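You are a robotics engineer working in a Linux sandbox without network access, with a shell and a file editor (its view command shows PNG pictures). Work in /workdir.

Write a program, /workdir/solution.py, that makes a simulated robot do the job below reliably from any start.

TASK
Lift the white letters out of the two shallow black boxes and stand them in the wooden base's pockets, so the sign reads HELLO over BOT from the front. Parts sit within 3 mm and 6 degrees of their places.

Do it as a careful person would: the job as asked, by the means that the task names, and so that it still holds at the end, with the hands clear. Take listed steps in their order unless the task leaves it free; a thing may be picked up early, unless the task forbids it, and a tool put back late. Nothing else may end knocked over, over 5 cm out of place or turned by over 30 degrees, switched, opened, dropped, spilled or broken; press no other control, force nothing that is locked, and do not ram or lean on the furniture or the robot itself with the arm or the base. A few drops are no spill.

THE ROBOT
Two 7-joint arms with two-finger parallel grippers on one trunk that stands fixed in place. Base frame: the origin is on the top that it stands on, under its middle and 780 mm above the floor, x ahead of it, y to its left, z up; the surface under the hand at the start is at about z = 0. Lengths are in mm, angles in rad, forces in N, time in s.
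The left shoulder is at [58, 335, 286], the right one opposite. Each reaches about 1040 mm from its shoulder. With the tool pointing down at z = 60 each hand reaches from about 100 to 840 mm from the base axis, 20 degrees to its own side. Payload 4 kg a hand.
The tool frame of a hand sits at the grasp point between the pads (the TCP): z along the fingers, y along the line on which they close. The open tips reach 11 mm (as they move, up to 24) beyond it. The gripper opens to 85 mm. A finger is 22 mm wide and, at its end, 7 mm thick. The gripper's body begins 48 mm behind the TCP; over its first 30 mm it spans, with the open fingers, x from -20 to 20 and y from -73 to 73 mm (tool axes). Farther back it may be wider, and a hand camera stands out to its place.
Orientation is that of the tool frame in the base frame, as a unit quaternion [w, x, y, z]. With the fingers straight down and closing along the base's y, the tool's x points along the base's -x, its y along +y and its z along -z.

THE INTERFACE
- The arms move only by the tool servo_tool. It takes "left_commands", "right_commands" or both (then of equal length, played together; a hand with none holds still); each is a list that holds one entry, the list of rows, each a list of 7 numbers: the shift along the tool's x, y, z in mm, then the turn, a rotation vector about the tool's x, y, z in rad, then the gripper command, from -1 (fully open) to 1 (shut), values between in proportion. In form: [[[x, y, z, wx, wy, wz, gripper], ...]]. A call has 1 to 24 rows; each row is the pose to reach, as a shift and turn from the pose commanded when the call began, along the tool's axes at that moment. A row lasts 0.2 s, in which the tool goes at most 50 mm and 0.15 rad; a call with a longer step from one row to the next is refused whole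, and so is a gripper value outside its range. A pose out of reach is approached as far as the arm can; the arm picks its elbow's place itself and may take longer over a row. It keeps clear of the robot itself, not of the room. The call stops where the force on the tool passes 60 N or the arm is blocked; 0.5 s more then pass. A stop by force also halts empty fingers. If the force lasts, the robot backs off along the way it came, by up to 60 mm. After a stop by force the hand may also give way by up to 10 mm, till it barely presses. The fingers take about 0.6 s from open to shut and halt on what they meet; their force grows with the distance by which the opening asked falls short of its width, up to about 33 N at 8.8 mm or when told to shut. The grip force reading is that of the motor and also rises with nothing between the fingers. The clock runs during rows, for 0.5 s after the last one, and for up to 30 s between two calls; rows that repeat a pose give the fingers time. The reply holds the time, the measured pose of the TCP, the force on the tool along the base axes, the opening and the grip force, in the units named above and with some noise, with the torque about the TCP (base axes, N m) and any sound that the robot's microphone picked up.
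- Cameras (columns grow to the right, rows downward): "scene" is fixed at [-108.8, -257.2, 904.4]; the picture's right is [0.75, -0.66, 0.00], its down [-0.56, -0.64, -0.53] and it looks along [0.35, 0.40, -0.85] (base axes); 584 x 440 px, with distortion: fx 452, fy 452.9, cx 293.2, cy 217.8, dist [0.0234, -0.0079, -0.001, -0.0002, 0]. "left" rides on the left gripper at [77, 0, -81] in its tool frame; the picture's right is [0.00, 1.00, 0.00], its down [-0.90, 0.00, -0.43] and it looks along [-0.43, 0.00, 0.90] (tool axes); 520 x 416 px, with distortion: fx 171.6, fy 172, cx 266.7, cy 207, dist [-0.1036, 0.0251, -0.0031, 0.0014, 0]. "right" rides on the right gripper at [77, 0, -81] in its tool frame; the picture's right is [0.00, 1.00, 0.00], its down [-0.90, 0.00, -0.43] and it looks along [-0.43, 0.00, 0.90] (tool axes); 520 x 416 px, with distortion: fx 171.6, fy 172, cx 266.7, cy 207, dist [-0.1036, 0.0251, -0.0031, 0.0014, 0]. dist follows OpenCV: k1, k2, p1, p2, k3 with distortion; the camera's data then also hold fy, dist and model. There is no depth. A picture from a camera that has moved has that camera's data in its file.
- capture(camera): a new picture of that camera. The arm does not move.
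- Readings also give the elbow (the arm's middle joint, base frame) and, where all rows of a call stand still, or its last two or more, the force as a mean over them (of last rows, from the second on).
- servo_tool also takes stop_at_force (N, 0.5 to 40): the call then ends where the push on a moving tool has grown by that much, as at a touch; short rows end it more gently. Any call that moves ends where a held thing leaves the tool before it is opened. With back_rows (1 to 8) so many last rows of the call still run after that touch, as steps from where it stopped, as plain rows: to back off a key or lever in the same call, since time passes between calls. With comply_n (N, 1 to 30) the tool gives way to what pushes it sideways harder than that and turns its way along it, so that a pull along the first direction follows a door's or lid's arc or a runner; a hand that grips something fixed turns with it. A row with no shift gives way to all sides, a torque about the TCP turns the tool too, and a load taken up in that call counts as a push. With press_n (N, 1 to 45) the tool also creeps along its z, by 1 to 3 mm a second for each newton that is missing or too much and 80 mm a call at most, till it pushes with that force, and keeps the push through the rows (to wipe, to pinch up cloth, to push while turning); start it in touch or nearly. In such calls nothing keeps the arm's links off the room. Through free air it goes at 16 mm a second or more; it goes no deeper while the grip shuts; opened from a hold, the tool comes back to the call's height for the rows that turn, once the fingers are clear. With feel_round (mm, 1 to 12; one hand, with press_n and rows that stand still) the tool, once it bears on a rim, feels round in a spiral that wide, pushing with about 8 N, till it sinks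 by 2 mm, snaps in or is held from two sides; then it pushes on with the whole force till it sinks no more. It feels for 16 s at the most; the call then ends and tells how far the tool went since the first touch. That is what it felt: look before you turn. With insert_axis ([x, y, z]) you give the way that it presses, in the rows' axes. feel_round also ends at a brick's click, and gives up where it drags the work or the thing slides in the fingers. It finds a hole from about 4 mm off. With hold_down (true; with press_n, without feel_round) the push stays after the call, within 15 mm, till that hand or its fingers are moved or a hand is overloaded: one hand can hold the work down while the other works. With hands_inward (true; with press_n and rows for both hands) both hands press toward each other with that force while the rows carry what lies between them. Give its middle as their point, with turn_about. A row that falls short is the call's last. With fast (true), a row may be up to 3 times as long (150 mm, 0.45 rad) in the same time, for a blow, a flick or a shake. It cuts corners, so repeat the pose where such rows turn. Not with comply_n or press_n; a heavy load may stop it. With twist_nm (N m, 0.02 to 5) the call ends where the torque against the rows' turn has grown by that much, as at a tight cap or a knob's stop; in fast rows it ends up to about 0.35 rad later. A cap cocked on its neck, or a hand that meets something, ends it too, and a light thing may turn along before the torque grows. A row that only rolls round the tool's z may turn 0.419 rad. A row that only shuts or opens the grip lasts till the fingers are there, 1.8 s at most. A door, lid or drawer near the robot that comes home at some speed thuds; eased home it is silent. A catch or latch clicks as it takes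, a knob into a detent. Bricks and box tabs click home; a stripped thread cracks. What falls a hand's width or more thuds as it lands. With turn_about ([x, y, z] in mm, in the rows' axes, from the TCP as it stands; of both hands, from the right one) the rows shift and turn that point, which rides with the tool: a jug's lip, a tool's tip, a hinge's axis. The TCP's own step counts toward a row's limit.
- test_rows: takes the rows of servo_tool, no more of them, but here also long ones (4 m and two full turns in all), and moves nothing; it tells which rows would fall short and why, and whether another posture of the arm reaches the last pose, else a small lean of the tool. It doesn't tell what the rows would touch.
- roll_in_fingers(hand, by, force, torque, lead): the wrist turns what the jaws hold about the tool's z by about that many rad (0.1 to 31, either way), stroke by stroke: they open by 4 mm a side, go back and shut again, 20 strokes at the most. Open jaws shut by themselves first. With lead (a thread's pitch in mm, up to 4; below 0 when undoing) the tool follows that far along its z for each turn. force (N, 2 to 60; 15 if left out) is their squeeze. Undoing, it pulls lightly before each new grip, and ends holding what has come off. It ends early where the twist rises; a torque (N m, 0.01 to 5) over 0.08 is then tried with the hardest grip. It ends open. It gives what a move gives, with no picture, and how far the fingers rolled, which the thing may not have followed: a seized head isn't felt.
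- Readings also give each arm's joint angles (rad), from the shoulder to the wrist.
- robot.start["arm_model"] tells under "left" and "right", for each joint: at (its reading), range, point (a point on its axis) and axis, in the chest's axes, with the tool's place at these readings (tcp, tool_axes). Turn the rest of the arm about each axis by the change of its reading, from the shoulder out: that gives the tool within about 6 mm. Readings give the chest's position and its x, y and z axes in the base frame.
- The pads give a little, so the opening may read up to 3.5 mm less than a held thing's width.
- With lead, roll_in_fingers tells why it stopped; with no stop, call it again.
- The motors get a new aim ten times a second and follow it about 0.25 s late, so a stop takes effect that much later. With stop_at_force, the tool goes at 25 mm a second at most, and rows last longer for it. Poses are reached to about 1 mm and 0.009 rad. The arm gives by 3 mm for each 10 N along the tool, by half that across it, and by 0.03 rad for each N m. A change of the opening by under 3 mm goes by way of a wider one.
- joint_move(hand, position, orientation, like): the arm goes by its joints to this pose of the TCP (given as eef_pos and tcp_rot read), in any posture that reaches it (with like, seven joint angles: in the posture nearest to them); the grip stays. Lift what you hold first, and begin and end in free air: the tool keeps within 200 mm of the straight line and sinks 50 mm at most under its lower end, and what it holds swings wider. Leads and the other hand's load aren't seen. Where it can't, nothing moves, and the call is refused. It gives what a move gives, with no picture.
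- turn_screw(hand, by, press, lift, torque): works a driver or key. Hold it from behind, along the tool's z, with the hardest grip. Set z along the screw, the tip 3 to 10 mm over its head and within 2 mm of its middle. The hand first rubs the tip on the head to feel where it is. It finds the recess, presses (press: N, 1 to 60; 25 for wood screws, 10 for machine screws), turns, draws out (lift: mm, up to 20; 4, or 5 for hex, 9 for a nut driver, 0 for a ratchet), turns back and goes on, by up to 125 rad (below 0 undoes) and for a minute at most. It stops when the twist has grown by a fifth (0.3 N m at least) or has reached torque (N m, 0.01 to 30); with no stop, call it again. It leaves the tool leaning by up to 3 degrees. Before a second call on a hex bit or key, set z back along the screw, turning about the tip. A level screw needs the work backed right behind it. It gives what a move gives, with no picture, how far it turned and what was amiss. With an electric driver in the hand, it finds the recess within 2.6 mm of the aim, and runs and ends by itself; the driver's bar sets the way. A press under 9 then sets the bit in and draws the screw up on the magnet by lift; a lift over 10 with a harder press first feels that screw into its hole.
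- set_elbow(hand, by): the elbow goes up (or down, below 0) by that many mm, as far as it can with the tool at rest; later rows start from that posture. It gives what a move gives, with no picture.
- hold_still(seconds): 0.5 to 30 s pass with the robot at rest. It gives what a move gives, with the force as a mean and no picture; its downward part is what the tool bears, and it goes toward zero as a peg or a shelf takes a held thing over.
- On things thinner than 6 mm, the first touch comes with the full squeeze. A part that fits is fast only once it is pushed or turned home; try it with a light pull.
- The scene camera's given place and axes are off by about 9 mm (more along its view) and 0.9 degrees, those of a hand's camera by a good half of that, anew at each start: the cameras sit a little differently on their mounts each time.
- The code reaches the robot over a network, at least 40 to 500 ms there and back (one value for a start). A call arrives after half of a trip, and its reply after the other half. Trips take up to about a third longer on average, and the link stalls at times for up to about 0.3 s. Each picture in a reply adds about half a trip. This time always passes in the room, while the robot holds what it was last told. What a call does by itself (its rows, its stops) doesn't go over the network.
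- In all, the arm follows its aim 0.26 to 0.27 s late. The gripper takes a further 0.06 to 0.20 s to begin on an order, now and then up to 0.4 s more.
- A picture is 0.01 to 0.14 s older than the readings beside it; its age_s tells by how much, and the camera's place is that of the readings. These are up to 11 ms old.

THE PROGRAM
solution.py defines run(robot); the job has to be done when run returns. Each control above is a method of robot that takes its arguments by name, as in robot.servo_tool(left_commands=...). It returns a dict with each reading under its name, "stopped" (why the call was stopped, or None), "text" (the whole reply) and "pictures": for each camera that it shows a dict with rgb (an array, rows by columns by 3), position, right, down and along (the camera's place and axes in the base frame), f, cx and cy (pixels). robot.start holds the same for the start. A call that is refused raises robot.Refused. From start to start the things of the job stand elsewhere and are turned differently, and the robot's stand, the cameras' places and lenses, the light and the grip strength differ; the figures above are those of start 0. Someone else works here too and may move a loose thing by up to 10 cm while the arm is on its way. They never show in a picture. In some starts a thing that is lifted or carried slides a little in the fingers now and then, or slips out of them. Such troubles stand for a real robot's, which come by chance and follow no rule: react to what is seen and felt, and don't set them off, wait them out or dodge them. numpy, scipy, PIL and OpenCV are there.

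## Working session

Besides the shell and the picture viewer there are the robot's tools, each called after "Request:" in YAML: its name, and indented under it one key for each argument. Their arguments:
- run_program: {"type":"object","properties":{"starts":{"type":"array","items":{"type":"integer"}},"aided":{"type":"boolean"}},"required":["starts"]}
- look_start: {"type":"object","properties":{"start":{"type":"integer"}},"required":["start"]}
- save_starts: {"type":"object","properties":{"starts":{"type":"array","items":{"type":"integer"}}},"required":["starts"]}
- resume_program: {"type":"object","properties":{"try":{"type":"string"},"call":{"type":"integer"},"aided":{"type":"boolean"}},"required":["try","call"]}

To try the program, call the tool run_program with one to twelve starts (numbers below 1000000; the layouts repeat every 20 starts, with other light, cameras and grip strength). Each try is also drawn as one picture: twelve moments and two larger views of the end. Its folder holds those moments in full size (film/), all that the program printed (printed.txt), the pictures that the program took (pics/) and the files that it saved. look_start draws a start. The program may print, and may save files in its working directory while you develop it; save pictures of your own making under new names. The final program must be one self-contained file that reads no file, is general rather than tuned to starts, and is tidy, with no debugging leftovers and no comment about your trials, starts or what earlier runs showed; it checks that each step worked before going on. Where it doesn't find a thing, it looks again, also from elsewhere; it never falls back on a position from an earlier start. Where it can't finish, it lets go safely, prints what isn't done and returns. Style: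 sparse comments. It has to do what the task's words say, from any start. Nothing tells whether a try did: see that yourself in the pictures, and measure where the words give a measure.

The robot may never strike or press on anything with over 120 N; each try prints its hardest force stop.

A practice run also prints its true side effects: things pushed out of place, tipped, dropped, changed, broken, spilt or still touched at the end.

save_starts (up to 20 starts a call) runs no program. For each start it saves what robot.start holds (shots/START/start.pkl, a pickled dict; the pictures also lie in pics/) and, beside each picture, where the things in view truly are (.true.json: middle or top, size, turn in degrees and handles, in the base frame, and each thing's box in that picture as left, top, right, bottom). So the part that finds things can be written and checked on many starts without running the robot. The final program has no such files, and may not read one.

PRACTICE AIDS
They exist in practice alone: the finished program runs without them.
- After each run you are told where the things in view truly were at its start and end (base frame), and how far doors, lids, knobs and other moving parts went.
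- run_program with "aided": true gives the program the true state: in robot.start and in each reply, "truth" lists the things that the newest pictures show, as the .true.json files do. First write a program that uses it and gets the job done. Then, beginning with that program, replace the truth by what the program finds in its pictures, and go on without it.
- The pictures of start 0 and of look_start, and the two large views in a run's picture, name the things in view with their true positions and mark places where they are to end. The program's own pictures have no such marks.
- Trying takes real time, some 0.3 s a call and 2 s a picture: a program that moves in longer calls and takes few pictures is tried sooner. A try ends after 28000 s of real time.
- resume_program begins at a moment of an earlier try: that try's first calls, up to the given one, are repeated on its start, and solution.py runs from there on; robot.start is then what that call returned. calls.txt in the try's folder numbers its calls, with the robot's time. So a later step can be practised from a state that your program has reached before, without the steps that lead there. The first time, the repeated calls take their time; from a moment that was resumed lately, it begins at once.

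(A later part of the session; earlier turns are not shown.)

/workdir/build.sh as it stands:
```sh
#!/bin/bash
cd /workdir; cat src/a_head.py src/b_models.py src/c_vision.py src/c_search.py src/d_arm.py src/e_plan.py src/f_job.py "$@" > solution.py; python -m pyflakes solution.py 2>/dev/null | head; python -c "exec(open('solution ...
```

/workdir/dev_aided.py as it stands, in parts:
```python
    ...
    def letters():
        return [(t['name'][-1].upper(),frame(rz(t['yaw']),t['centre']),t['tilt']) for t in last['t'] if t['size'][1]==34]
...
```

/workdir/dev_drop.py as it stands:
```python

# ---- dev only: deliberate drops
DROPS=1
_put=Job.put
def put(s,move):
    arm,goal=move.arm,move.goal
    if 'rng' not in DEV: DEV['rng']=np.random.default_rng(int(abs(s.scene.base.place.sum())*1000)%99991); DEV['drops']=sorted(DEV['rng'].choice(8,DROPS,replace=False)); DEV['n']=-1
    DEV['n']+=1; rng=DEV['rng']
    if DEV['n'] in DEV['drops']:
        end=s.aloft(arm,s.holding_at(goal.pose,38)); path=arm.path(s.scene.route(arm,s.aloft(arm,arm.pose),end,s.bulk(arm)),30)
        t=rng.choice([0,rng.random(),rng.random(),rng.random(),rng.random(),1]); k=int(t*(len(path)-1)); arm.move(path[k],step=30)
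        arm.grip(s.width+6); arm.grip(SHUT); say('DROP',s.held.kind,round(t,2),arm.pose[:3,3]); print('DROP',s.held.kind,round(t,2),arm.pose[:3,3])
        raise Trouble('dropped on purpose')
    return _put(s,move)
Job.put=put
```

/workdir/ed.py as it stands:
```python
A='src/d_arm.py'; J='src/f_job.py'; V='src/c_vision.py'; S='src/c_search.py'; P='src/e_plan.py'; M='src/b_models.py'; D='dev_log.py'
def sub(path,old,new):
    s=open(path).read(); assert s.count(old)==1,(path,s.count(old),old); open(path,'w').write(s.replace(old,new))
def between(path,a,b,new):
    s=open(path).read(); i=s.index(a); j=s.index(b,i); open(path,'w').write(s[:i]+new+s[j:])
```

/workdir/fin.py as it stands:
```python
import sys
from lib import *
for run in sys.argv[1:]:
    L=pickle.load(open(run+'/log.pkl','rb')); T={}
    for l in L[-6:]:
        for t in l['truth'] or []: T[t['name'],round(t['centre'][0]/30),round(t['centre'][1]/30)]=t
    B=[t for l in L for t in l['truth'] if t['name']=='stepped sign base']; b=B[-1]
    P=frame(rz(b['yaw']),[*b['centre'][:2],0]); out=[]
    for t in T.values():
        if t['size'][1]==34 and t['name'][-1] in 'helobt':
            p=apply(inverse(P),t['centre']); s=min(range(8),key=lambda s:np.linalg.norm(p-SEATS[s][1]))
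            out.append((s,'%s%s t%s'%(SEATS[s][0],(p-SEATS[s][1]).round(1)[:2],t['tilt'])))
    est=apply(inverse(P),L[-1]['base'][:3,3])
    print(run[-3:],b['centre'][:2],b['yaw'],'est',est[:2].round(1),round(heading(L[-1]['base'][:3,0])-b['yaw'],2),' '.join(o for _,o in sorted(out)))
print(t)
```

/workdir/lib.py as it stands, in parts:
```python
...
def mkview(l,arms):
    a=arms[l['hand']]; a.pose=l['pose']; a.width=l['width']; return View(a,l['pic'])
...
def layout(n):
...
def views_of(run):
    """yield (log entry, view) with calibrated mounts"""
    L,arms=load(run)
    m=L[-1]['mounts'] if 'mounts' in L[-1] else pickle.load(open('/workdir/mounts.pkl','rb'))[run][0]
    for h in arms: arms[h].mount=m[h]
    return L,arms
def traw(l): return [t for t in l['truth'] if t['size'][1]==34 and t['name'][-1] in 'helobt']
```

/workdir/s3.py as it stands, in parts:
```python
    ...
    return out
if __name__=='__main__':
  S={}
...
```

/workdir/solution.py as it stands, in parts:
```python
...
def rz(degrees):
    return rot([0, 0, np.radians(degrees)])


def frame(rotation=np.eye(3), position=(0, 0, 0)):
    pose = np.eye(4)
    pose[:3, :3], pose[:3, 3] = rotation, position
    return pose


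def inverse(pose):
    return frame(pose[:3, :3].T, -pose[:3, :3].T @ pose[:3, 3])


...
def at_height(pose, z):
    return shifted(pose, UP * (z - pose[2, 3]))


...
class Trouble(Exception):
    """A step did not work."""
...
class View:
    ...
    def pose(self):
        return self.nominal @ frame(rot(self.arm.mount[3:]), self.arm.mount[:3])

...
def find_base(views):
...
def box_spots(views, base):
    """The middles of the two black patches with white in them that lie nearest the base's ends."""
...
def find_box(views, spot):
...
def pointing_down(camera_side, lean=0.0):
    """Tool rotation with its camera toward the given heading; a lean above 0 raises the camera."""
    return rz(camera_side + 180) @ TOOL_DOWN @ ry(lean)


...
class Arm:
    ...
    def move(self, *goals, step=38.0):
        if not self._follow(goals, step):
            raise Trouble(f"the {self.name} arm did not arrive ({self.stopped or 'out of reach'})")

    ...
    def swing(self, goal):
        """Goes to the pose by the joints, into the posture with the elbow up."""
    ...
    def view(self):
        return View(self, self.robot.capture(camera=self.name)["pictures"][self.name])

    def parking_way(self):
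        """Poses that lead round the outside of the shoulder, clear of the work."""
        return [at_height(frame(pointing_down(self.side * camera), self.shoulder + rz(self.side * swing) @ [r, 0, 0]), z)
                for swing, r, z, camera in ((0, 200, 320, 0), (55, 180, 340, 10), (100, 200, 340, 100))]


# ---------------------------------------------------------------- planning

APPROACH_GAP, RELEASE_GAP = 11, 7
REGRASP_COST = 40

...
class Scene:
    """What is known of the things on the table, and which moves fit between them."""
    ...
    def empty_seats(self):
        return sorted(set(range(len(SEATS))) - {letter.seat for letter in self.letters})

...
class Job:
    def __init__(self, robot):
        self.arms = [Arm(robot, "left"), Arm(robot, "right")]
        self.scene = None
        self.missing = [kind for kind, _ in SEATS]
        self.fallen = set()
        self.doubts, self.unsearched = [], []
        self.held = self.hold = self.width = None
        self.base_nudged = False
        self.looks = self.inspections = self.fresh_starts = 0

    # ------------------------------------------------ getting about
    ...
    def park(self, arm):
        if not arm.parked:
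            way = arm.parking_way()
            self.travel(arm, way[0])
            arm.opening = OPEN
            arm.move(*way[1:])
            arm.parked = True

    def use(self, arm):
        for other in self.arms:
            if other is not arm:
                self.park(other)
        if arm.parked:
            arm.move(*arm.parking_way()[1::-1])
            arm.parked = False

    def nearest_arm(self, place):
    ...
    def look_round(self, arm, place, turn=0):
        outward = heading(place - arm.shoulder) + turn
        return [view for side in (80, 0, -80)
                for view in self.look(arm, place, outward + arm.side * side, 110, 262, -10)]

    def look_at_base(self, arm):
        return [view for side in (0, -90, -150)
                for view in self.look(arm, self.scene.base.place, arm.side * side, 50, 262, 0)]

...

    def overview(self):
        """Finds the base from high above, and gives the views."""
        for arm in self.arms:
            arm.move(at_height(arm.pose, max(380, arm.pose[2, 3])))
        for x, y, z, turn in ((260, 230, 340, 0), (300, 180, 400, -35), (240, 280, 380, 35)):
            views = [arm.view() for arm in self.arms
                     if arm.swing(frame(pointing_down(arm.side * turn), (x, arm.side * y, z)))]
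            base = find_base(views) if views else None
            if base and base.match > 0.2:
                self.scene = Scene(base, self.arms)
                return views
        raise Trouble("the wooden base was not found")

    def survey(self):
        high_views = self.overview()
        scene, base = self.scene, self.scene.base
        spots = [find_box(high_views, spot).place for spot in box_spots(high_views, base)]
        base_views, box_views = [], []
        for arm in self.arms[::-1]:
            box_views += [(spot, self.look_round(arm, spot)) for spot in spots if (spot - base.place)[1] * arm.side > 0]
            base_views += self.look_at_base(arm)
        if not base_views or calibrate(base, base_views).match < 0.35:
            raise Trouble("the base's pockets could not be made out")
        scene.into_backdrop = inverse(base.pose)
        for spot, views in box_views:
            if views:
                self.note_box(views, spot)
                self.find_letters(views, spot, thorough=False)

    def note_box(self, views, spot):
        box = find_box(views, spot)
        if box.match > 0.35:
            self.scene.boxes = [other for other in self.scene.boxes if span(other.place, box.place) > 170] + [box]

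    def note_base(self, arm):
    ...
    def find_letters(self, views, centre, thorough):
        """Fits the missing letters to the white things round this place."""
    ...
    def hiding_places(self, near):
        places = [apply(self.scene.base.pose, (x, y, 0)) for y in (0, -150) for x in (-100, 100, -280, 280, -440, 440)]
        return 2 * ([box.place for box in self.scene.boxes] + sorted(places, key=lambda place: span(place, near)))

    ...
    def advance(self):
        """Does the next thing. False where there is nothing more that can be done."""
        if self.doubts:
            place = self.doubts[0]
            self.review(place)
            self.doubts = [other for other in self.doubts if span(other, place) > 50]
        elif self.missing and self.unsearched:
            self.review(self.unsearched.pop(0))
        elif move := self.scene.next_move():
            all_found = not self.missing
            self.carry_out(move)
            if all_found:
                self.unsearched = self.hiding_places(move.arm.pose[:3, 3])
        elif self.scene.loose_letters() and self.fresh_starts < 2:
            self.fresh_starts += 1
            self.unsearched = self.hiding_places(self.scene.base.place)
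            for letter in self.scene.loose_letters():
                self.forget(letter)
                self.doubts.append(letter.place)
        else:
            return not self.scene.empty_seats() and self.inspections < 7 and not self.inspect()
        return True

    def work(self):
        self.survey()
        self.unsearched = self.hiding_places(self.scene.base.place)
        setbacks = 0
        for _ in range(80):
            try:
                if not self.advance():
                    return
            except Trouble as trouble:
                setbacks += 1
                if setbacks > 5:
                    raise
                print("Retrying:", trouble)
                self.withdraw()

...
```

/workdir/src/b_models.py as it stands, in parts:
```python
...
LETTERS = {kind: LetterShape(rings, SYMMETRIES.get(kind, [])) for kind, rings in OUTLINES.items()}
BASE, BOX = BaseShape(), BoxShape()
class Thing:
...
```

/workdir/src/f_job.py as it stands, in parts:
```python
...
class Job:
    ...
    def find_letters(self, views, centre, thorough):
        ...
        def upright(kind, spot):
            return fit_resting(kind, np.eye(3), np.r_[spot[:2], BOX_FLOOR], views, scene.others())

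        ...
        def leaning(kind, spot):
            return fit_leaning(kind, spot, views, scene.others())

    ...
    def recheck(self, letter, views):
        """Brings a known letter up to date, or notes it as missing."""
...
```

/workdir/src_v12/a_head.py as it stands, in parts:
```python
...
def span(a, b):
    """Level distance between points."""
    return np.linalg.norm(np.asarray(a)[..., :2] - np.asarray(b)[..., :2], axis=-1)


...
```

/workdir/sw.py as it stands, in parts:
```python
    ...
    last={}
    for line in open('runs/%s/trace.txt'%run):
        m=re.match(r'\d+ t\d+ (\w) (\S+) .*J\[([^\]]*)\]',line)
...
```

View /workdir/runs/014_start610/film.png

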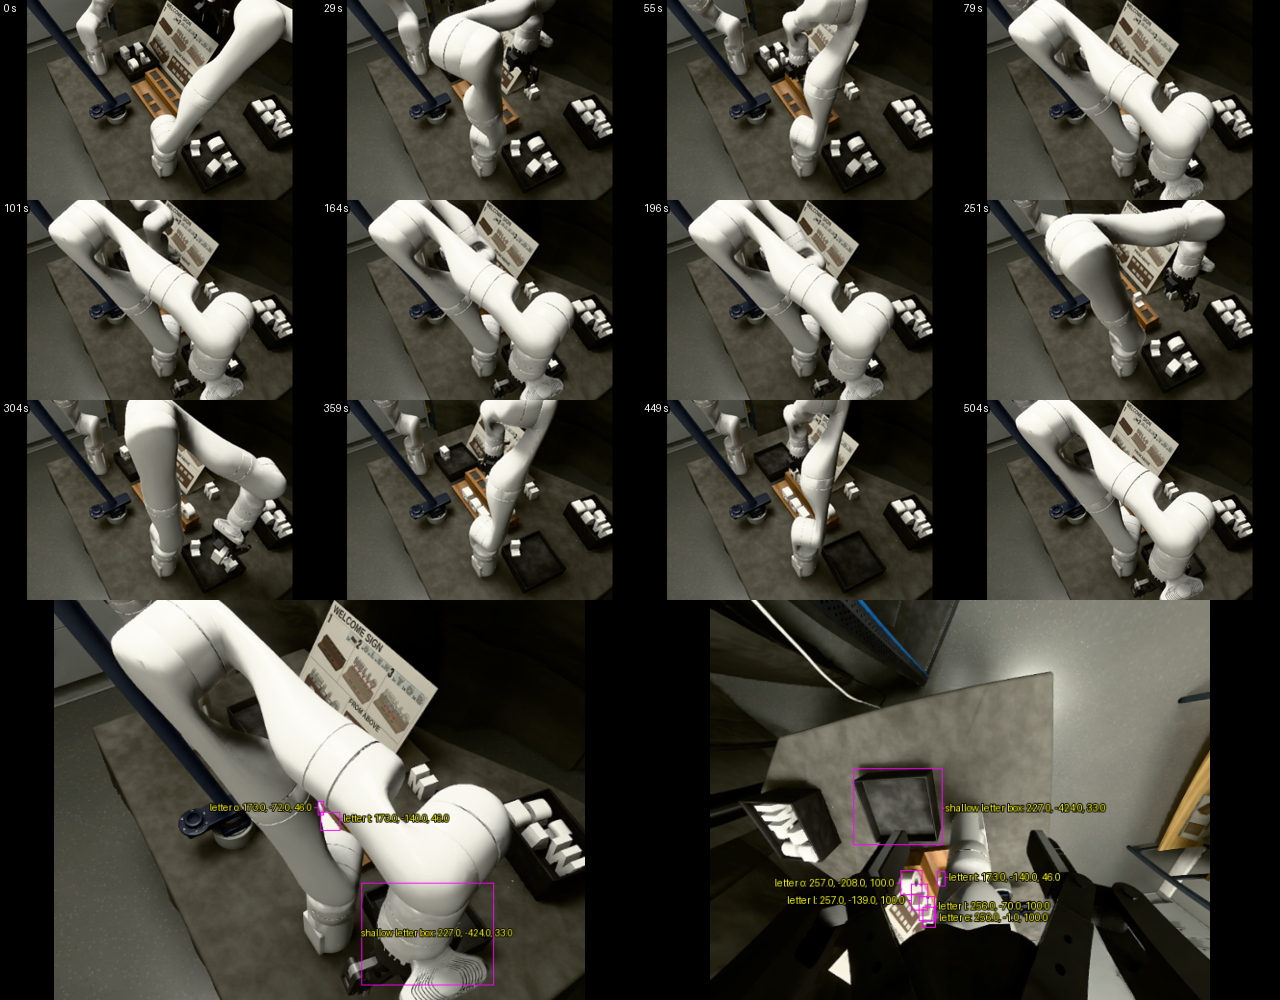

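```bash
cd /workdir; ls runs/014_start610 runs/014_start610/film; ls runs/014_start610/pics | tail -14; sed -n 794p solution.py; tail -5 runs/014_start610/calls.txt | cut -c1-200
```

```text
runs/014_start610:
calls.txt
film
film.png
pics
printed.txt
solution.py

runs/014_start610/film:
00_0s.png
01_29s.png
02_55s.png
03_79s.png
04_101s.png
05_164s.png
06_196s.png
07_251s.png
08_304s.png
09_359s.png
10_449s.png
11_504s.png
228_right.json
228_right.png
236_right.json
236_right.png
238_right.json
238_right.png
240_right.json
240_right.png
244_right.json
244_right.png
246_right.json
246_right.png
248_right.json
248_right.png
        return [at_height(frame(pointing_down(self.side * camera), self.shoulder + rz(self.side * swing) @ [r, 0, 0]), z)
215 493.4 s servo_tool
216 494.4 s servo_tool
217 497.5 s joint_move
218 498.6 s servo_tool
219 503.7 s servo_tool
```

```bash
cd /workdir && cat > endpics.py <<'E'
import sys,glob,cv2,numpy as np
rows=[]
for run in sys.argv[1:]:
    P=sorted(glob.glob(run+'/pics/*.png'),key=lambda p:int(p.split('/')[-1].split('_')[0]))[-6:-3]
    ims=[cv2.resize(cv2.imread(p)[40:300,70:460],(480,320),interpolation=cv2.INTER_CUBIC)[::-1,::-1] if False else cv2.resize(cv2.imread(p)[40:300,70:460],(480,320),interpolation=cv2.INTER_CUBIC) for p in P]
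    im=np.hstack(ims).copy(); cv2.putText(im,run[-3:],(4,22),0,.8,(0,255,255),2); rows.append(im)
cv2.imwrite('endpics.png',np.vstack(rows))
E
python endpics.py runs/014_start610 runs/014_start601 runs/014_start604 runs/014_start606; cp endpics.png endpics_a.png; python endpics.py runs/014_start607 runs/014_start609 runs/014_start611 runs/014_start613
```

```text
(no output)
```

View /workdir/endpics_a.png

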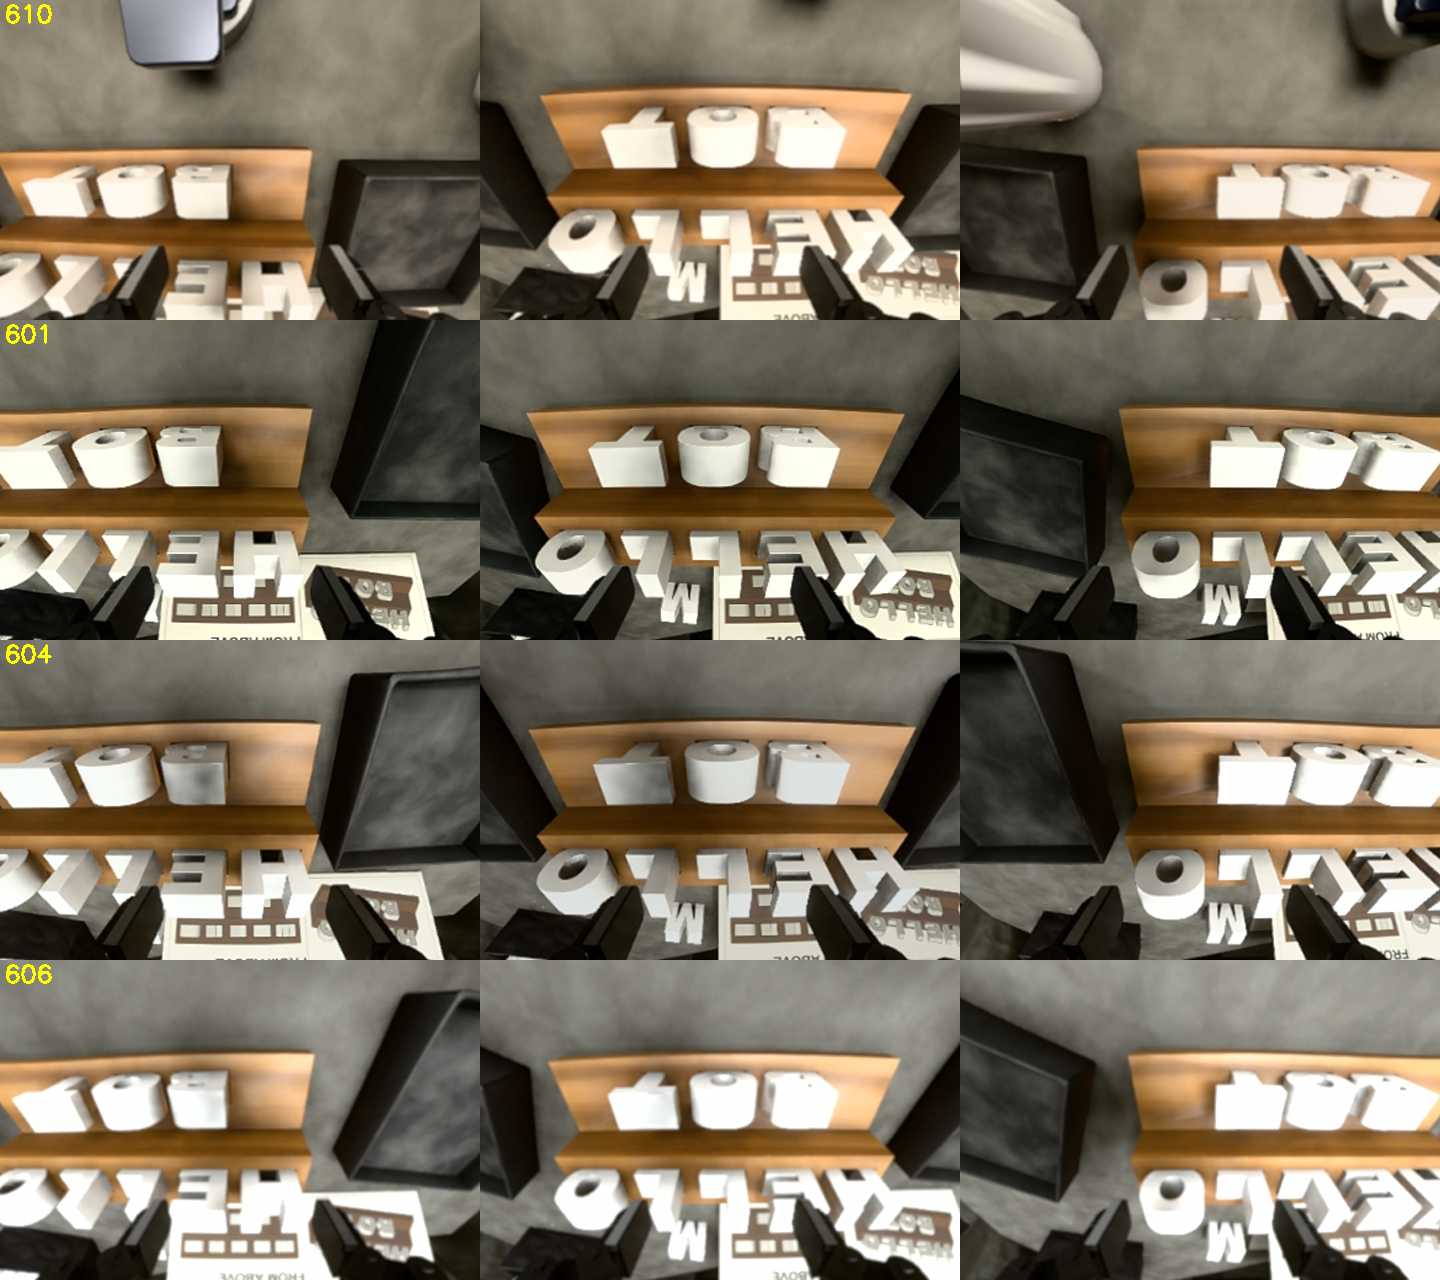

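View /workdir/endpics.png

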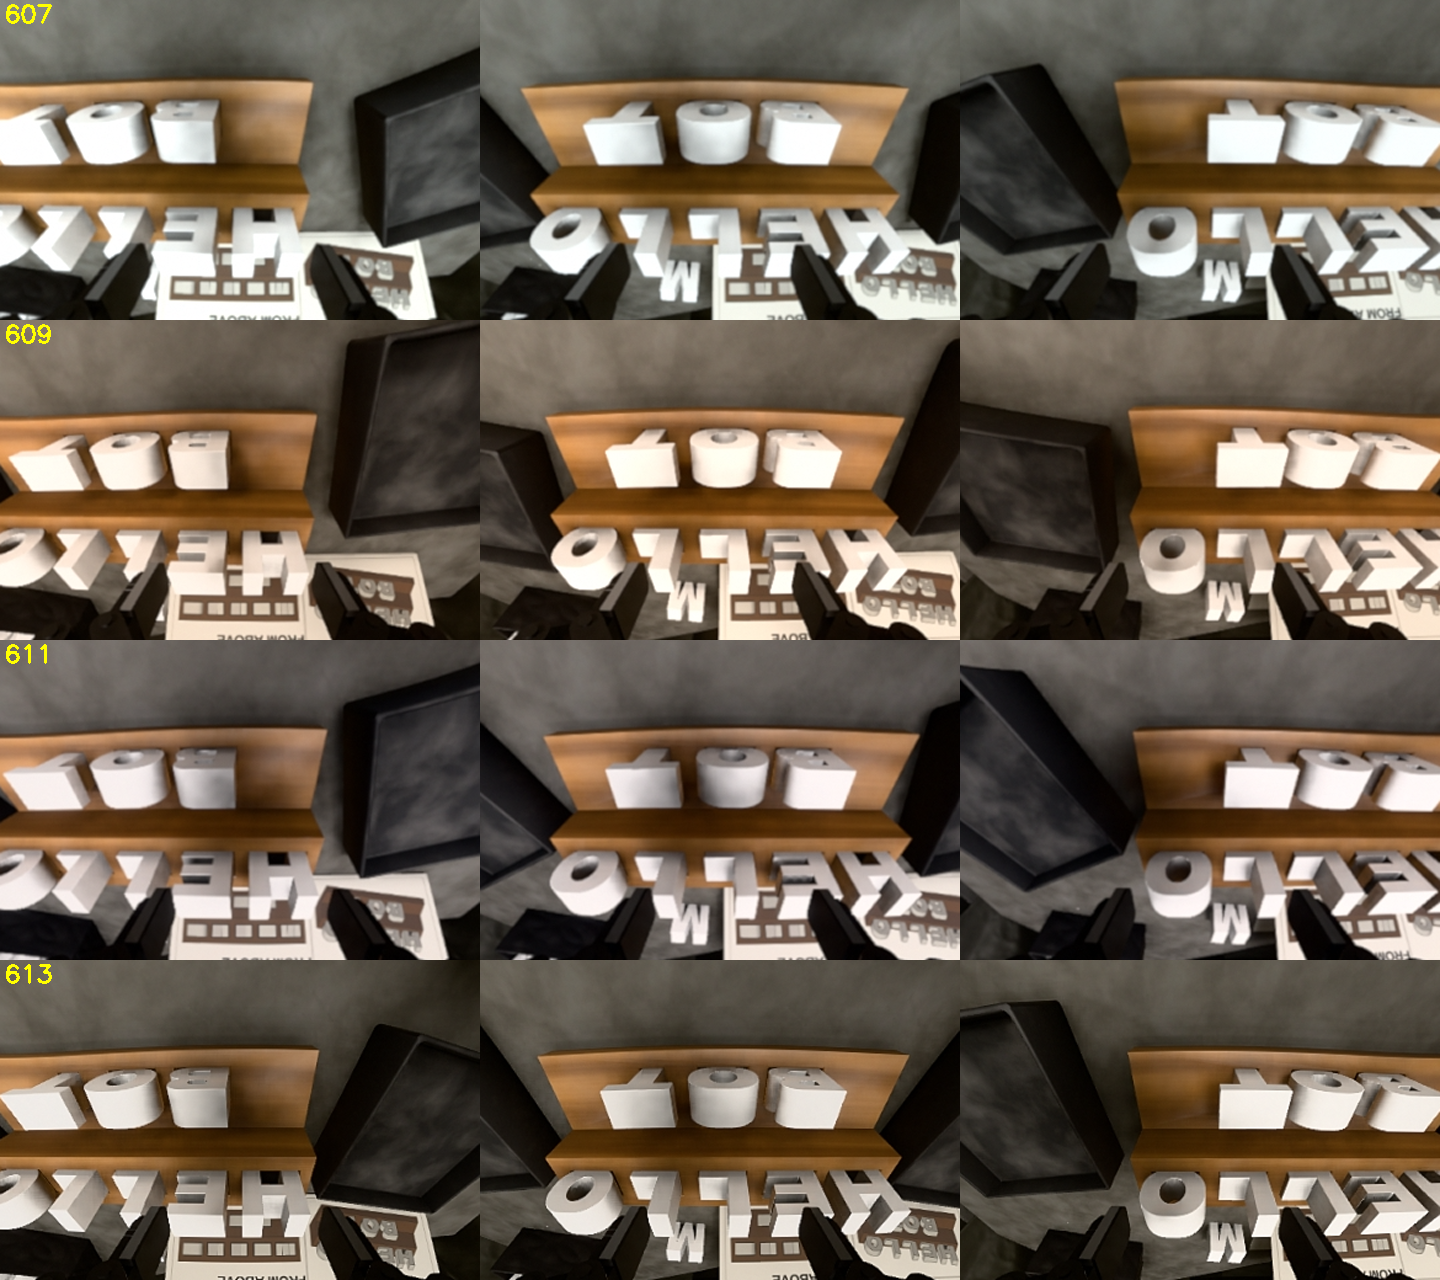

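```bash
cd /workdir && cp -r src src_v14 && cp solution.py solution_v14.py && cat > e3.py <<'E'
from ed import *
sub(A,'''        return [at_height(frame(pointing_down(self.side * camera), self.shoulder + rz(self.side * swing) @ [r, 0, 0]), z)
''','''        foot = self.shoulder * [1, 1, 0]
        return [frame(pointing_down(self.side * camera), foot + rz(self.side * swing) @ [r, 0, z])
''')
sub(J,'''    def use(self, arm):
        for other in self.arms:
            if other is not arm:
                self.park(other)
        if arm.parked:
            arm.move(*arm.parking_way()[1::-1])
            arm.parked = False
''','''    def use(self, arm):
        for other in self.arms:
            if other is not arm:
                self.park(other)
        arm.unpark()
''')
sub(A,'''                for swing, r, z, camera in ((0, 200, 320, 0), (55, 180, 340, 10), (100, 200, 340, 100))]
''','''                for swing, r, z, camera in ((0, 200, 320, 0), (55, 180, 340, 10), (100, 200, 340, 100))]

    def unpark(self):
        if self.parked:
            self.move(*self.parking_way()[1::-1])
            self.parked = False
''')
between(J,'    def overview(self):','    def note_box(self','''    def overview(self):
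        """Finds the base from high above, each time from another place, and gives the views."""
        x, y, z, turn = next(self.outlooks)
        for arm in self.arms:
            arm.unpark()
            arm.move(at_height(arm.pose, max(380, arm.pose[2, 3])))
            arm.mount = np.zeros(6)
        views = [arm.view() for arm in self.arms
                 if arm.swing(frame(pointing_down(arm.side * turn), (x, arm.side * y, z)))]
        base = find_base(views) if views else None
        if not base or base.match < 0.2:
            raise Trouble("the wooden base was not found")
        self.scene = Scene(base, self.arms)
        return views

    def survey(self):
        high_views = self.overview()
        scene, base = self.scene, self.scene.base
        spots = [find_box(high_views, spot).place for spot in box_spots(high_views, base)]
        base_views, box_views = [], []
        for arm in self.arms[::-1]:
            box_views += [(spot, self.look_round(arm, spot)) for spot in spots if (spot - base.place)[1] * arm.side > 0]
            base_views += self.look_at_base(arm)
        if not base_views or calibrate(base, base_views).match < 0.35:
            raise Trouble("the base's pockets could not be made out")
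        scene.into_backdrop = inverse(base.pose)
        for spot, views in box_views:
            if views:
                self.note_box(views, spot)
                self.find_letters(views, spot, thorough=False)
        self.unsearched = self.hiding_places(base.place)
        self.surveyed = True

''')
sub(J,'''        self.base_nudged = False
        self.looks = self.inspections = self.fresh_starts = 0
''','''        self.surveyed = self.base_nudged = False
        self.looks = self.inspections = self.impasses = 0
        self.outlooks = itertools.cycle([(260, 230, 340, 0), (300, 180, 400, -35), (240, 280, 380, 35)])
''')
sub(J,'''        if self.doubts:
            place = self.doubts[0]
''','''        if not self.surveyed:
            self.survey()
        elif self.doubts:
            place = self.doubts[0]
''')
sub(J,'''self.fresh_starts < 2:
            self.fresh_starts += 1
''','''self.impasses < 2:
            self.impasses += 1
''')
sub(J,'''        self.survey()
        self.unsearched = self.hiding_places(self.scene.base.place)
        setbacks = 0
''','''        setbacks = 0
''')
E
python e3.py && cat > dev_fail.py <<'E'


# ---- dev only: force the rare branches
_cal=calibrate
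def calibrate(base,views):
    r=_cal(base,views); k=int(abs(base.place.sum()))%3
    if DEV.setdefault('cal',k)>0: DEV['cal']-=1; r.match=0
    return r
_nm=Scene.next_move
def nm(s):
    if len(s.empty_seats())==3 and not DEV.get('imp'): DEV['imp']=1; print('IMPASSE'); return None
    return _nm(s)
Scene.next_move=nm
E
sed -i 's/^DROPS=1/DROPS=2/' dev_drop.py; ./build.sh; awk 'length>120{print FILENAME": "FNR}' solution.py; ./build.sh dev_log.py dev_drop.py dev_fail.py
```

```text
1496 solution.py
1575 solution.py
```

Request:
run_program:
  starts: [540,543,545,548,552,554,556,558]
  aided: true

```text
start 540: the program ran to its end; ended at 888 s after 336 calls; force stops 0; side effects: none; picture: runs/015_start540/film.png
truly, at the start (base frame, mm): letter h middle [282.0, -226.0, 66.0], turned 164.0 degrees; letter e middle [193.0, 532.0, 66.0], turned -80.0 degrees; letter l middle [208.0, -139.0, 66.0], turned -106.0 degrees; letter l middle [295.0, 436.0, 66.0], turned 6.0 degrees; letter o middle [214.0, 428.0, 66.0], turned -82.0 degrees; letter b middle [187.0, -222.0, 66.0], turned -103.0 degrees; letter o middle [287.0, -159.0, 66.0], turned -16.0 degrees; letter t middle [288.0, 521.0, 66.0], turned -88.0 degrees; letter r middle [591.0, -154.0, 72.0], turned -101.0 degrees; letter a middle [590.0, -214.0, 72.0], turned -11.0 degrees; sign leaflet middle [500.0, 335.0, 133.0], turned -90.0 degrees; capital letter s middle [642.0, -168.0, 72.0], turned -105.0 degrees; letter m middle [511.0, 62.0, 30.0], turned -98.0 degrees; letter w middle [609.0, -284.0, 72.0], turned -101.0 degrees; stepped sign base middle [265.0, 130.0, 39.0], turned -90.0 degrees; small letter s middle [653.0, -230.0, 64.0], turned -14.0 degrees
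truly, at the end (base frame, mm): letter h middle [307.0, 269.0, 100.0], turned -90.0 degrees; letter e middle [307.0, 198.0, 100.0], turned -90.0 degrees; letter l middle [306.0, 130.0, 100.0], turned -91.0 degrees; letter l middle [306.0, 60.0, 100.0], turned -90.0 degrees; letter o middle [221.0, 131.0, 46.0], turned 90.0 degrees; letter b middle [223.0, 200.0, 46.0], turned -90.0 degrees; letter o middle [305.0, -7.0, 100.0], turned -90.0 degrees; letter t middle [223.0, 61.0, 46.0], turned 89.0 degrees; shallow letter box middle [251.0, 475.0, 33.0], turned -85.0 degrees
Retrying: the base's pockets could not be made out
DROP O 0.96 [222.4 121.4 186.3]
Retrying: dropped on purpose
DROP O 0.0 [ 289.  -160.   220.5]
Retrying: dropped on purpose
IMPASSE
The sign reads HELLO over BOT.
calls 336 pics 100 cpu 676 feels 0 presses 2

start 543: the simulator could not run this start; take another

start 545: the program ran to its end; ended at 825 s after 292 calls; force stops 0; side effects: none; picture: runs/015_start545/film.png
truly, at the start (base frame, mm): letter h middle [346.0, -403.0, 66.0], turned -81.0 degrees; letter e middle [265.0, 362.0, 66.0], turned 68.0 degrees; letter l middle [308.0, -300.0, 66.0], turned -112.0 degrees; letter l middle [308.0, 251.0, 66.0], turned -21.0 degrees; letter o middle [222.0, 273.0, 66.0], turned -43.0 degrees; letter b middle [279.0, -381.0, 66.0], turned -109.0 degrees; letter o middle [376.0, -310.0, 66.0], turned -155.0 degrees; letter t middle [341.0, 331.0, 66.0], turned -115.0 degrees; shallow letter box middle [332.0, -354.0, 33.0], turned -110.0 degrees; letter w middle [659.0, -434.0, 72.0], turned -101.0 degrees; sign leaflet middle [550.0, 185.0, 133.0], turned -90.0 degrees; letter a middle [640.0, -364.0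, 72.0], turned -11.0 degrees; stepped sign base middle [315.0, -20.0, 39.0], turned -90.0 degrees; letter m middle [561.0, -88.0, 30.0], turned -98.0 degrees; letter r middle [641.0, -304.0, 72.0], turned -101.0 degrees; letter box middle [666.0, -383.0, 47.0], turned -102.0 degrees
truly, at the end (base frame, mm): letter h middle [356.0, 118.0, 100.0], turned 90.0 degrees; letter e middle [357.0, 48.0, 100.0], turned -90.0 degrees; letter l middle [355.0, -19.0, 100.0], turned -90.0 degrees; letter l middle [356.0, -89.0, 100.0], turned -90.0 degrees; letter o middle [272.0, -19.0, 46.0], turned -90.0 degrees; letter b middle [272.0, 48.0, 46.0], turned -90.0 degrees; letter o middle [357.0, -159.0, 100.0], turned -90.0 degrees; letter t middle [273.0, -89.0, 46.0], turned 90.0 degrees
DROP O 0.0 [ 370.1 -315.6  211.3]
Retrying: dropped on purpose
DROP O 0.0 [ 370.4 -316.2  209.6]
Retrying: dropped on purpose
IMPASSE
Retrying: the E is not where it was seen
The sign reads HELLO over BOT.
calls 292 pics 93 cpu 708 feels 0 presses 0

start 548: the program ran to its end; ended at 828 s after 315 calls; force stops 0; side effects: none; picture: runs/015_start548/film.png
truly, at the start (base frame, mm): letter h middle [344.0, -386.0, 66.0], turned -155.0 degrees; letter e middle [275.0, 349.0, 66.0], turned -53.0 degrees; letter l middle [261.0, -294.0, 66.0], turned 82.0 degrees; letter l middle [374.0, 278.0, 66.0], turned 3.0 degrees; letter o middle [292.0, 275.0, 66.0], turned -85.0 degrees; letter b middle [275.0, -395.0, 66.0], turned -91.0 degrees; letter o middle [360.0, -312.0, 66.0], turned -4.0 degrees; letter t middle [371.0, 364.0, 66.0], turned -91.0 degrees; shallow letter box middle [317.0, -354.0, 33.0], turned -92.0 degrees; letter a middle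 [640.0, -364.0, 72.0], turned -11.0 degrees; letter r middle [641.0, -304.0, 72.0], turned -101.0 degrees; letter w middle [659.0, -434.0, 72.0], turned -101.0 degrees; letter m middle [561.0, -88.0, 30.0], turned -98.0 degrees; stepped sign base middle [315.0, -20.0, 39.0], turned -90.0 degrees; capital letter s middle [692.0, -318.0, 72.0], turned -105.0 degrees; sign leaflet middle [550.0, 185.0, 133.0], turned -90.0 degrees
truly, at the end (base frame, mm): letter h middle [356.0, 118.0, 100.0], turned -90.0 degrees; letter e middle [356.0, 49.0, 100.0], turned -90.0 degrees; letter l middle [355.0, -20.0, 100.0], turned -90.0 degrees; letter l middle [355.0, -90.0, 100.0], turned -90.0 degrees; letter o middle [272.0, -20.0, 46.0], turned -90.0 degrees; letter b middle [272.0, 50.0, 46.0], turned -91.0 degrees; letter o middle [355.0, -158.0, 100.0], turned 90.0 degrees; letter t middle [271.0, -89.0, 46.0], turned 89.0 degrees
IMPASSE
Retrying: the E is not where it was seen
DROP E 0.81 [350.7  81.8 209.9]
Retrying: dropped on purpose
DROP E 0.31 [350.   82.2 225.1]
Retrying: dropped on purpose
The sign reads HELLO over BOT.
calls 315 pics 99 cpu 739 feels 0 presses 1

start 552: the program ran to its end; ended at 1086 s after 376 calls; force stops 0; side effects: none; picture: runs/015_start552/film.png
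truly, at the start (base frame, mm): letter h middle [318.0, -318.0, 66.0], turned -87.0 degrees; letter e middle [208.0, 387.0, 66.0], turned 112.0 degrees; letter l middle [234.0, -235.0, 66.0], turned -91.0 degrees; letter l middle [326.0, 340.0, 66.0], turned -55.0 degrees; letter o middle [260.0, 311.0, 66.0], turned -113.0 degrees; letter b middle [240.0, -335.0, 66.0], turned -140.0 degrees; letter o middle [316.0, -233.0, 66.0], turned -1.0 degrees; letter t middle [284.0, 417.0, 66.0], turned -71.0 degrees; letter w middle [609.0, -384.0, 72.0], turned -101.0 degrees; sign leaflet middle [500.0, 235.0, 133.0], turned -90.0 degrees; letter a middle [590.0, -314.0, 72.0], turned -11.0 degrees; letter r middle [591.0, -254.0, 72.0], turned -101.0 degrees; letter m middle [511.0, -38.0, 30.0], turned -98.0 degrees; small letter s middle [653.0, -330.0, 64.0], turned -14.0 degrees; capital letter s middle [642.0, -268.0, 72.0], turned -105.0 degrees; letter box middle [616.0, -333.0, 47.0], turned -102.0 degrees
truly, at the end (base frame, mm): letter h middle [305.0, 168.0, 100.0], turned -90.0 degrees; letter e middle [305.0, 100.0, 100.0], turned -90.0 degrees; letter l middle [306.0, 30.0, 100.0], turned -89.0 degrees; letter l middle [305.0, -38.0, 100.0], turned -90.0 degrees; letter o middle [306.0, -107.0, 100.0], turned 88.0 degrees; letter b middle [222.0, 99.0, 46.0], turned -90.0 degrees; letter o middle [222.0, 31.0, 46.0], turned 90.0 degrees; letter t middle [222.0, -38.0, 46.0], turned 90.0 degrees; shallow letter box middle [262.0, 362.0, 33.0], turned -68.0 degrees
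Retrying: the left arm did not arrive (stopped in row 12 (left hand): the held thing left the tool; the commanded pose is now the measured one)
DROP O 1.0 [ 305.2 -117.   246.8]
Retrying: dropped on purpose
DROP O 1.0 [ 306.5 -122.9  236.2]
Retrying: dropped on purpose
IMPASSE
The sign reads HELLO over BOT.
calls 376 pics 116 cpu 654 feels 0 presses 1

start 554: the program ran to its end; ended at 960 s after 363 calls; force stops 0; side effects: none; picture: runs/015_start554/film.png
truly, at the start (base frame, mm): letter h middle [379.0, -306.0, 66.0], turned -81.0 degrees; letter e middle [235.0, 442.0, 66.0], turned 80.0 degrees; letter l middle [290.0, -215.0, 66.0], turned -82.0 degrees; letter l middle [300.0, 343.0, 66.0], turned -9.0 degrees; letter o middle [207.0, 358.0, 66.0], turned -76.0 degrees; letter b middle [293.0, -304.0, 66.0], turned -46.0 degrees; letter o middle [368.0, -220.0, 66.0], turned 5.0 degrees; letter t middle [315.0, 427.0, 66.0], turned -103.0 degrees; stepped sign base middle [315.0, 80.0, 39.0], turned -90.0 degrees; letter m middle [561.0, 12.0, 30.0], turned -98.0 degrees; sign leaflet middle [550.0, 285.0, 133.0], turned -90.0 degrees; shallow letter box middle [333.0, -268.0, 33.0], turned -83.0 degrees; letter a middle [640.0, -264.0, 72.0], turned -11.0 degrees; letter r middle [641.0, -204.0, 72.0], turned -101.0 degrees; letter w middle [659.0, -334.0, 72.0], turned -101.0 degrees
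truly, at the end (base frame, mm): letter h middle [356.0, 219.0, 100.0], turned 90.0 degrees; letter e middle [356.0, 148.0, 100.0], turned -90.0 degrees; letter l middle [356.0, 11.0, 100.0], turned -90.0 degrees; letter l middle [356.0, 80.0, 100.0], turned -90.0 degrees; letter o middle [357.0, -58.0, 100.0], turned 90.0 degrees; letter b middle [272.0, 149.0, 46.0], turned -90.0 degrees; letter o middle [273.0, 79.0, 46.0], turned 90.0 degrees; letter t middle [272.0, 10.0, 46.0], turned 90.0 degrees; shallow letter box middle [267.0, 392.0, 33.0], turned -100.0 degrees
Retrying: the base's pockets could not be made out
DROP L 0.0 [290.8 340.8 213.6]
Retrying: dropped on purpose
DROP E 0.41 [279.8 333.5 209.5]
Retrying: dropped on purpose
IMPASSE
The sign reads HELLO over BOT.
calls 363 pics 111 cpu 922 feels 0 presses 1

start 556: the simulator could not run this start; take another

start 558: the simulator could not run this start; take another
```

```bash
cd /workdir; ls -d runs/015_*; for s in 543 556 558; do ls -la runs/015_start$s 2>&1 | head; tail -5 runs/015_start$s/calls.txt runs/015_start$s/printed.txt 2>&1 | cut -c1-200; done; free -m; df -h /workdir /tmp | cat; du -sh runs; python fin.py runs/015_start54[058] runs/015_start55[24] | cut -c1-200
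```

```text
runs/015_start540
runs/015_start543
runs/015_start545
runs/015_start548
runs/015_start552
runs/015_start554
runs/015_start556
runs/015_start558
total 108
drwxr-xr-x  4 agent agent  4096 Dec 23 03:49 .
drwxr-xr-x 72 agent agent  4096 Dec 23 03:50 ..
drwxr-xr-x  2 agent agent 12288 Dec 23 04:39 .link
drwxr-xr-x  2 agent agent  4096 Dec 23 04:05 pics
-rw-r--r--  1 agent agent    69 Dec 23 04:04 printed.txt
-rw-r--r--  1 agent agent 78072 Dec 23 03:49 solution.py
tail: option used in invalid context -- 5
total 108
drwxr-xr-x  4 agent agent  4096 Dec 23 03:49 .
drwxr-xr-x 72 agent agent  4096 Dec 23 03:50 ..
drwxr-xr-x  2 agent agent 12288 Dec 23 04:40 .link
drwxr-xr-x  2 agent agent  4096 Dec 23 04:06 pics
-rw-r--r--  1 agent agent   217 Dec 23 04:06 printed.txt
-rw-r--r--  1 agent agent 78072 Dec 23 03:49 solution.py
tail: option used in invalid context -- 5
total 108
drwxr-xr-x  4 agent agent  4096 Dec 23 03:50 .
drwxr-xr-x 72 agent agent  4096 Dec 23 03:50 ..
drwxr-xr-x  2 agent agent 12288 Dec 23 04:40 .link
drwxr-xr-x  2 agent agent  4096 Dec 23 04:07 pics
-rw-r--r--  1 agent agent    68 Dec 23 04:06 printed.txt
-rw-r--r--  1 agent agent 78072 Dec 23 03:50 solution.py
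tail: option used in invalid context -- 5
               total        used        free      shared  buff/cache   available
Mem:            3984         334        3481          13         402        3650
Swap:              0           0           0
Filesystem      Size  Used Avail Use% Mounted on
/dev/vda        252G  6.6G   75G   9% /
/dev/vda        252G  6.6G   75G   9% /
5.1G	runs
540 [265.0, 130.0] -90.0 est [-0.  -0.2] -0.22 H[-1.4  1.2] t0 E[0.8 1.2] t0 L[0.  0.2] t0 L[1.2 0.2] t0 O[-0.6 -0.8] t0 B[-1.3  0.4] t0 O[-1.  -1.6] t0 T[0.3 0.4] t0
545 [315.0, -20.0] -90.0 est [0.4 0.1] -0.03 H[-0.4  0.2] t0 E[0.8 1.2] t0 L[-1.  -0.8] t0 L[0.2 0.2] t0 O[1.4 1.2] t0 B[ 0.7 -0.6] t0 O[-1.  -0.6] t0 T[0.3 0.4] t0
548 [315.0, -20.0] -90.0 est [ 0.  -0.7] -0.26 H[-0.4  0.2] t0 E[-0.2  0.2] t0 L[ 0.  -0.8] t0 L[ 1.2 -0.8] t0 O[ 0.4 -0.8] t0 B[-1.3 -0.6] t0 O[ 0.  -0.6] t0 T[ 0.3 -1.6] t0
552 [265.0, 30.0] -90.0 est [-0.2 -0.8] 0.26 H[-0.4 -0.8] t0 E[-1.2 -0.8] t0 L[0.  0.2] t0 L[-0.8 -0.8] t0 O[-0.6  0.2] t0 B[-0.3 -0.6] t0 O[-1.  -0.6] t0 T[-0.7 -0.6] t0
554 [315.0, 80.0] -90.0 est [0.3 0.1] -0.09 H[-1.4  0.2] t0 E[0.8 0.2] t0 L[0.  0.2] t0 L[0.2 0.2] t0 O[0.4 1.2] t0 B[-0.3 -0.6] t0 O[1.  0.4] t0 T[ 1.3 -0.6] t0
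{'name': 'letter box', 'centre': [666.0, -283.0, 47.0], 'size': [221.0, 140.0, 94.0], 'yaw': -102.0, 'tilt': 0, 'foot_top_z': [0.0, 94.0]}
```

```bash
cd /workdir && cat > s10.py <<'E'
# replay every review of the logged runs, with timing
from lib import *
import sys,os
import lib
def reviews(run):
    L,arms=views_of(run); n=0; out=[]; byn={l['n']:l for l in L}
    import re
    for line in open('runs/%s/trace.txt'%run):
        m=re.match(r'(\d+) ',line)
        if m: n=int(m[1])
        elif line.strip().startswith('review'): out.append([n,np.array(re.findall(r'-?\d+\.?\d*',line),float)])
        elif line.strip().startswith('found') and out and len(out[-1])==2: out[-1].append(n)
    for o in out:
        if len(o)==3:
            S=[l for l in L if o[0]<l['n']<=o[2] and 'look_round' in l['tag']]
            if S: yield o[1],S,arms
def setup(S,arms,place):
    l=S[-1]; j=Job.__new__(Job); j.missing=list(l['missing']); j.fallen=set(l['missing'])
    j.scene=Scene(Thing(BASE,l['base']),RA); j.scene.boxes=[Thing(BOX,b) for b in l['boxes']]
    for k,p,s in l['letters']:
        t=Thing(LETTERS[k],p,k); t.seat=s; j.scene.letters.append(t)
    V=[mkview(l,arms) for l in S]
    for t in [t for t in j.scene.letters if span(t.place,place)<150]: j.recheck(t,V)
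    return j,V
RA=layout(10).arms
if __name__=='__main__':
    calls=[]
    for name in ('fit_leaning','fit_resting'):
        def w(f=getattr(lib,name),name=name):
            def g(*a):
                t=time.process_time(); r=f(*a); calls.append((name,time.process_time()-t,a[-3])); return r
            return g
        setattr(lib,name,w())
    for run in sys.argv[1:]:
        for place,S,arms in reviews(run):
            j,V=setup(S,arms,place); before=list(j.missing); known=list(j.scene.letters); calls.clear(); t=time.process_time(); j.find_letters(V,place,True); t=time.process_time()-t
            T=list({(t['name'],tuple(t['centre'])):t for l in S for t in traw(l)}.values())
            new=[(x.kind,x.place.round().astype(int).tolist(),round(float(x.match),2),int(min([99]+[np.linalg.norm(x.place-q['centre']) for q in T if q['name'][-1].upper()==x.kind]))) for x in j.scene.letters if x not in known]
            print(run[-3:],S[0]['n'],''.join(before),'t%.0f'%t,[(n[4:8],sum(c[0]==n for c in calls),round(sum(c[1] for c in calls if c[0]==n))) for n in('fit_resting','fit_leaning')],new,'lean spots',sorted({tuple(c[2].round().astype(int).tolist()) for c in calls if c[0]=='fit_leaning'}),flush=True)
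E
export OMP_NUM_THREADS=1; (timeout 560 python s10.py 015_start545 > a.txt 2>&1 &) ; timeout 560 python s10.py 015_start554 > b.txt 2>&1; cat a.txt b.txt | cut -c1-300
```

```text
545 117 O t9 [('rest', 24, 9), ('lean', 0, 0)] [('O', [380, -312, 67], 0.8, 1)] lean spots []
545 137 O t16 [('rest', 40, 15), ('lean', 0, 0)] [('O', [356, -307, 66], 0.76, 0)] lean spots []
545 181 HLE t143 [('rest', 80, 27), ('lean', 3, 116)] [('H', [346, -403, 66], 0.69, 0), ('L', [305, -298, 66], 0.75, 0)] lean spots [(248, -345, 111), (432, -312, 99), (456, -420, 15)]
545 185 E t174 [('rest', 30, 17), ('lean', 3, 155)] [] lean spots [(273, -195, 39), (291, -210, 75), (345, -228, 123)]
545 193 E t8 [('rest', 18, 8), ('lean', 0, 0)] [('E', [265, 361, 66], 0.63, 0)] lean spots []
545 208 E t6 [('rest', 18, 6), ('lean', 0, 0)] [('E', [294, 266, 66], 0.69, 0)] lean spots []
554 186 L t7 [('rest', 18, 6), ('lean', 0, 0)] [('L', [299, 339, 66], 0.76, 0)] lean spots []
554 206 E t125 [('rest', 24, 9), ('lean', 3, 115)] [('E', [202, 238, 27], 0.67, 1)] lean spots [(188, 256, 27), (212, 274, 63), (221, 230, 27)]
554 250 HOE t217 [('rest', 126, 44), ('lean', 8, 172)] [('H', [379, -306, 66], 0.71, 0)] lean spots [(257, -290, 123), (329, -413, 15), (332, -413, 63), (455, -209, 99)]
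554 254 OE t28 [('rest', 70, 27), ('lean', 0, 0)] [('E', [273, 429, 61], 0.74, 0), ('O', [207, 357, 66], 0.73, 1)] lean spots []
554 263  t0 [('rest', 0, 0), ('lean', 0, 0)] [] lean spots []
```

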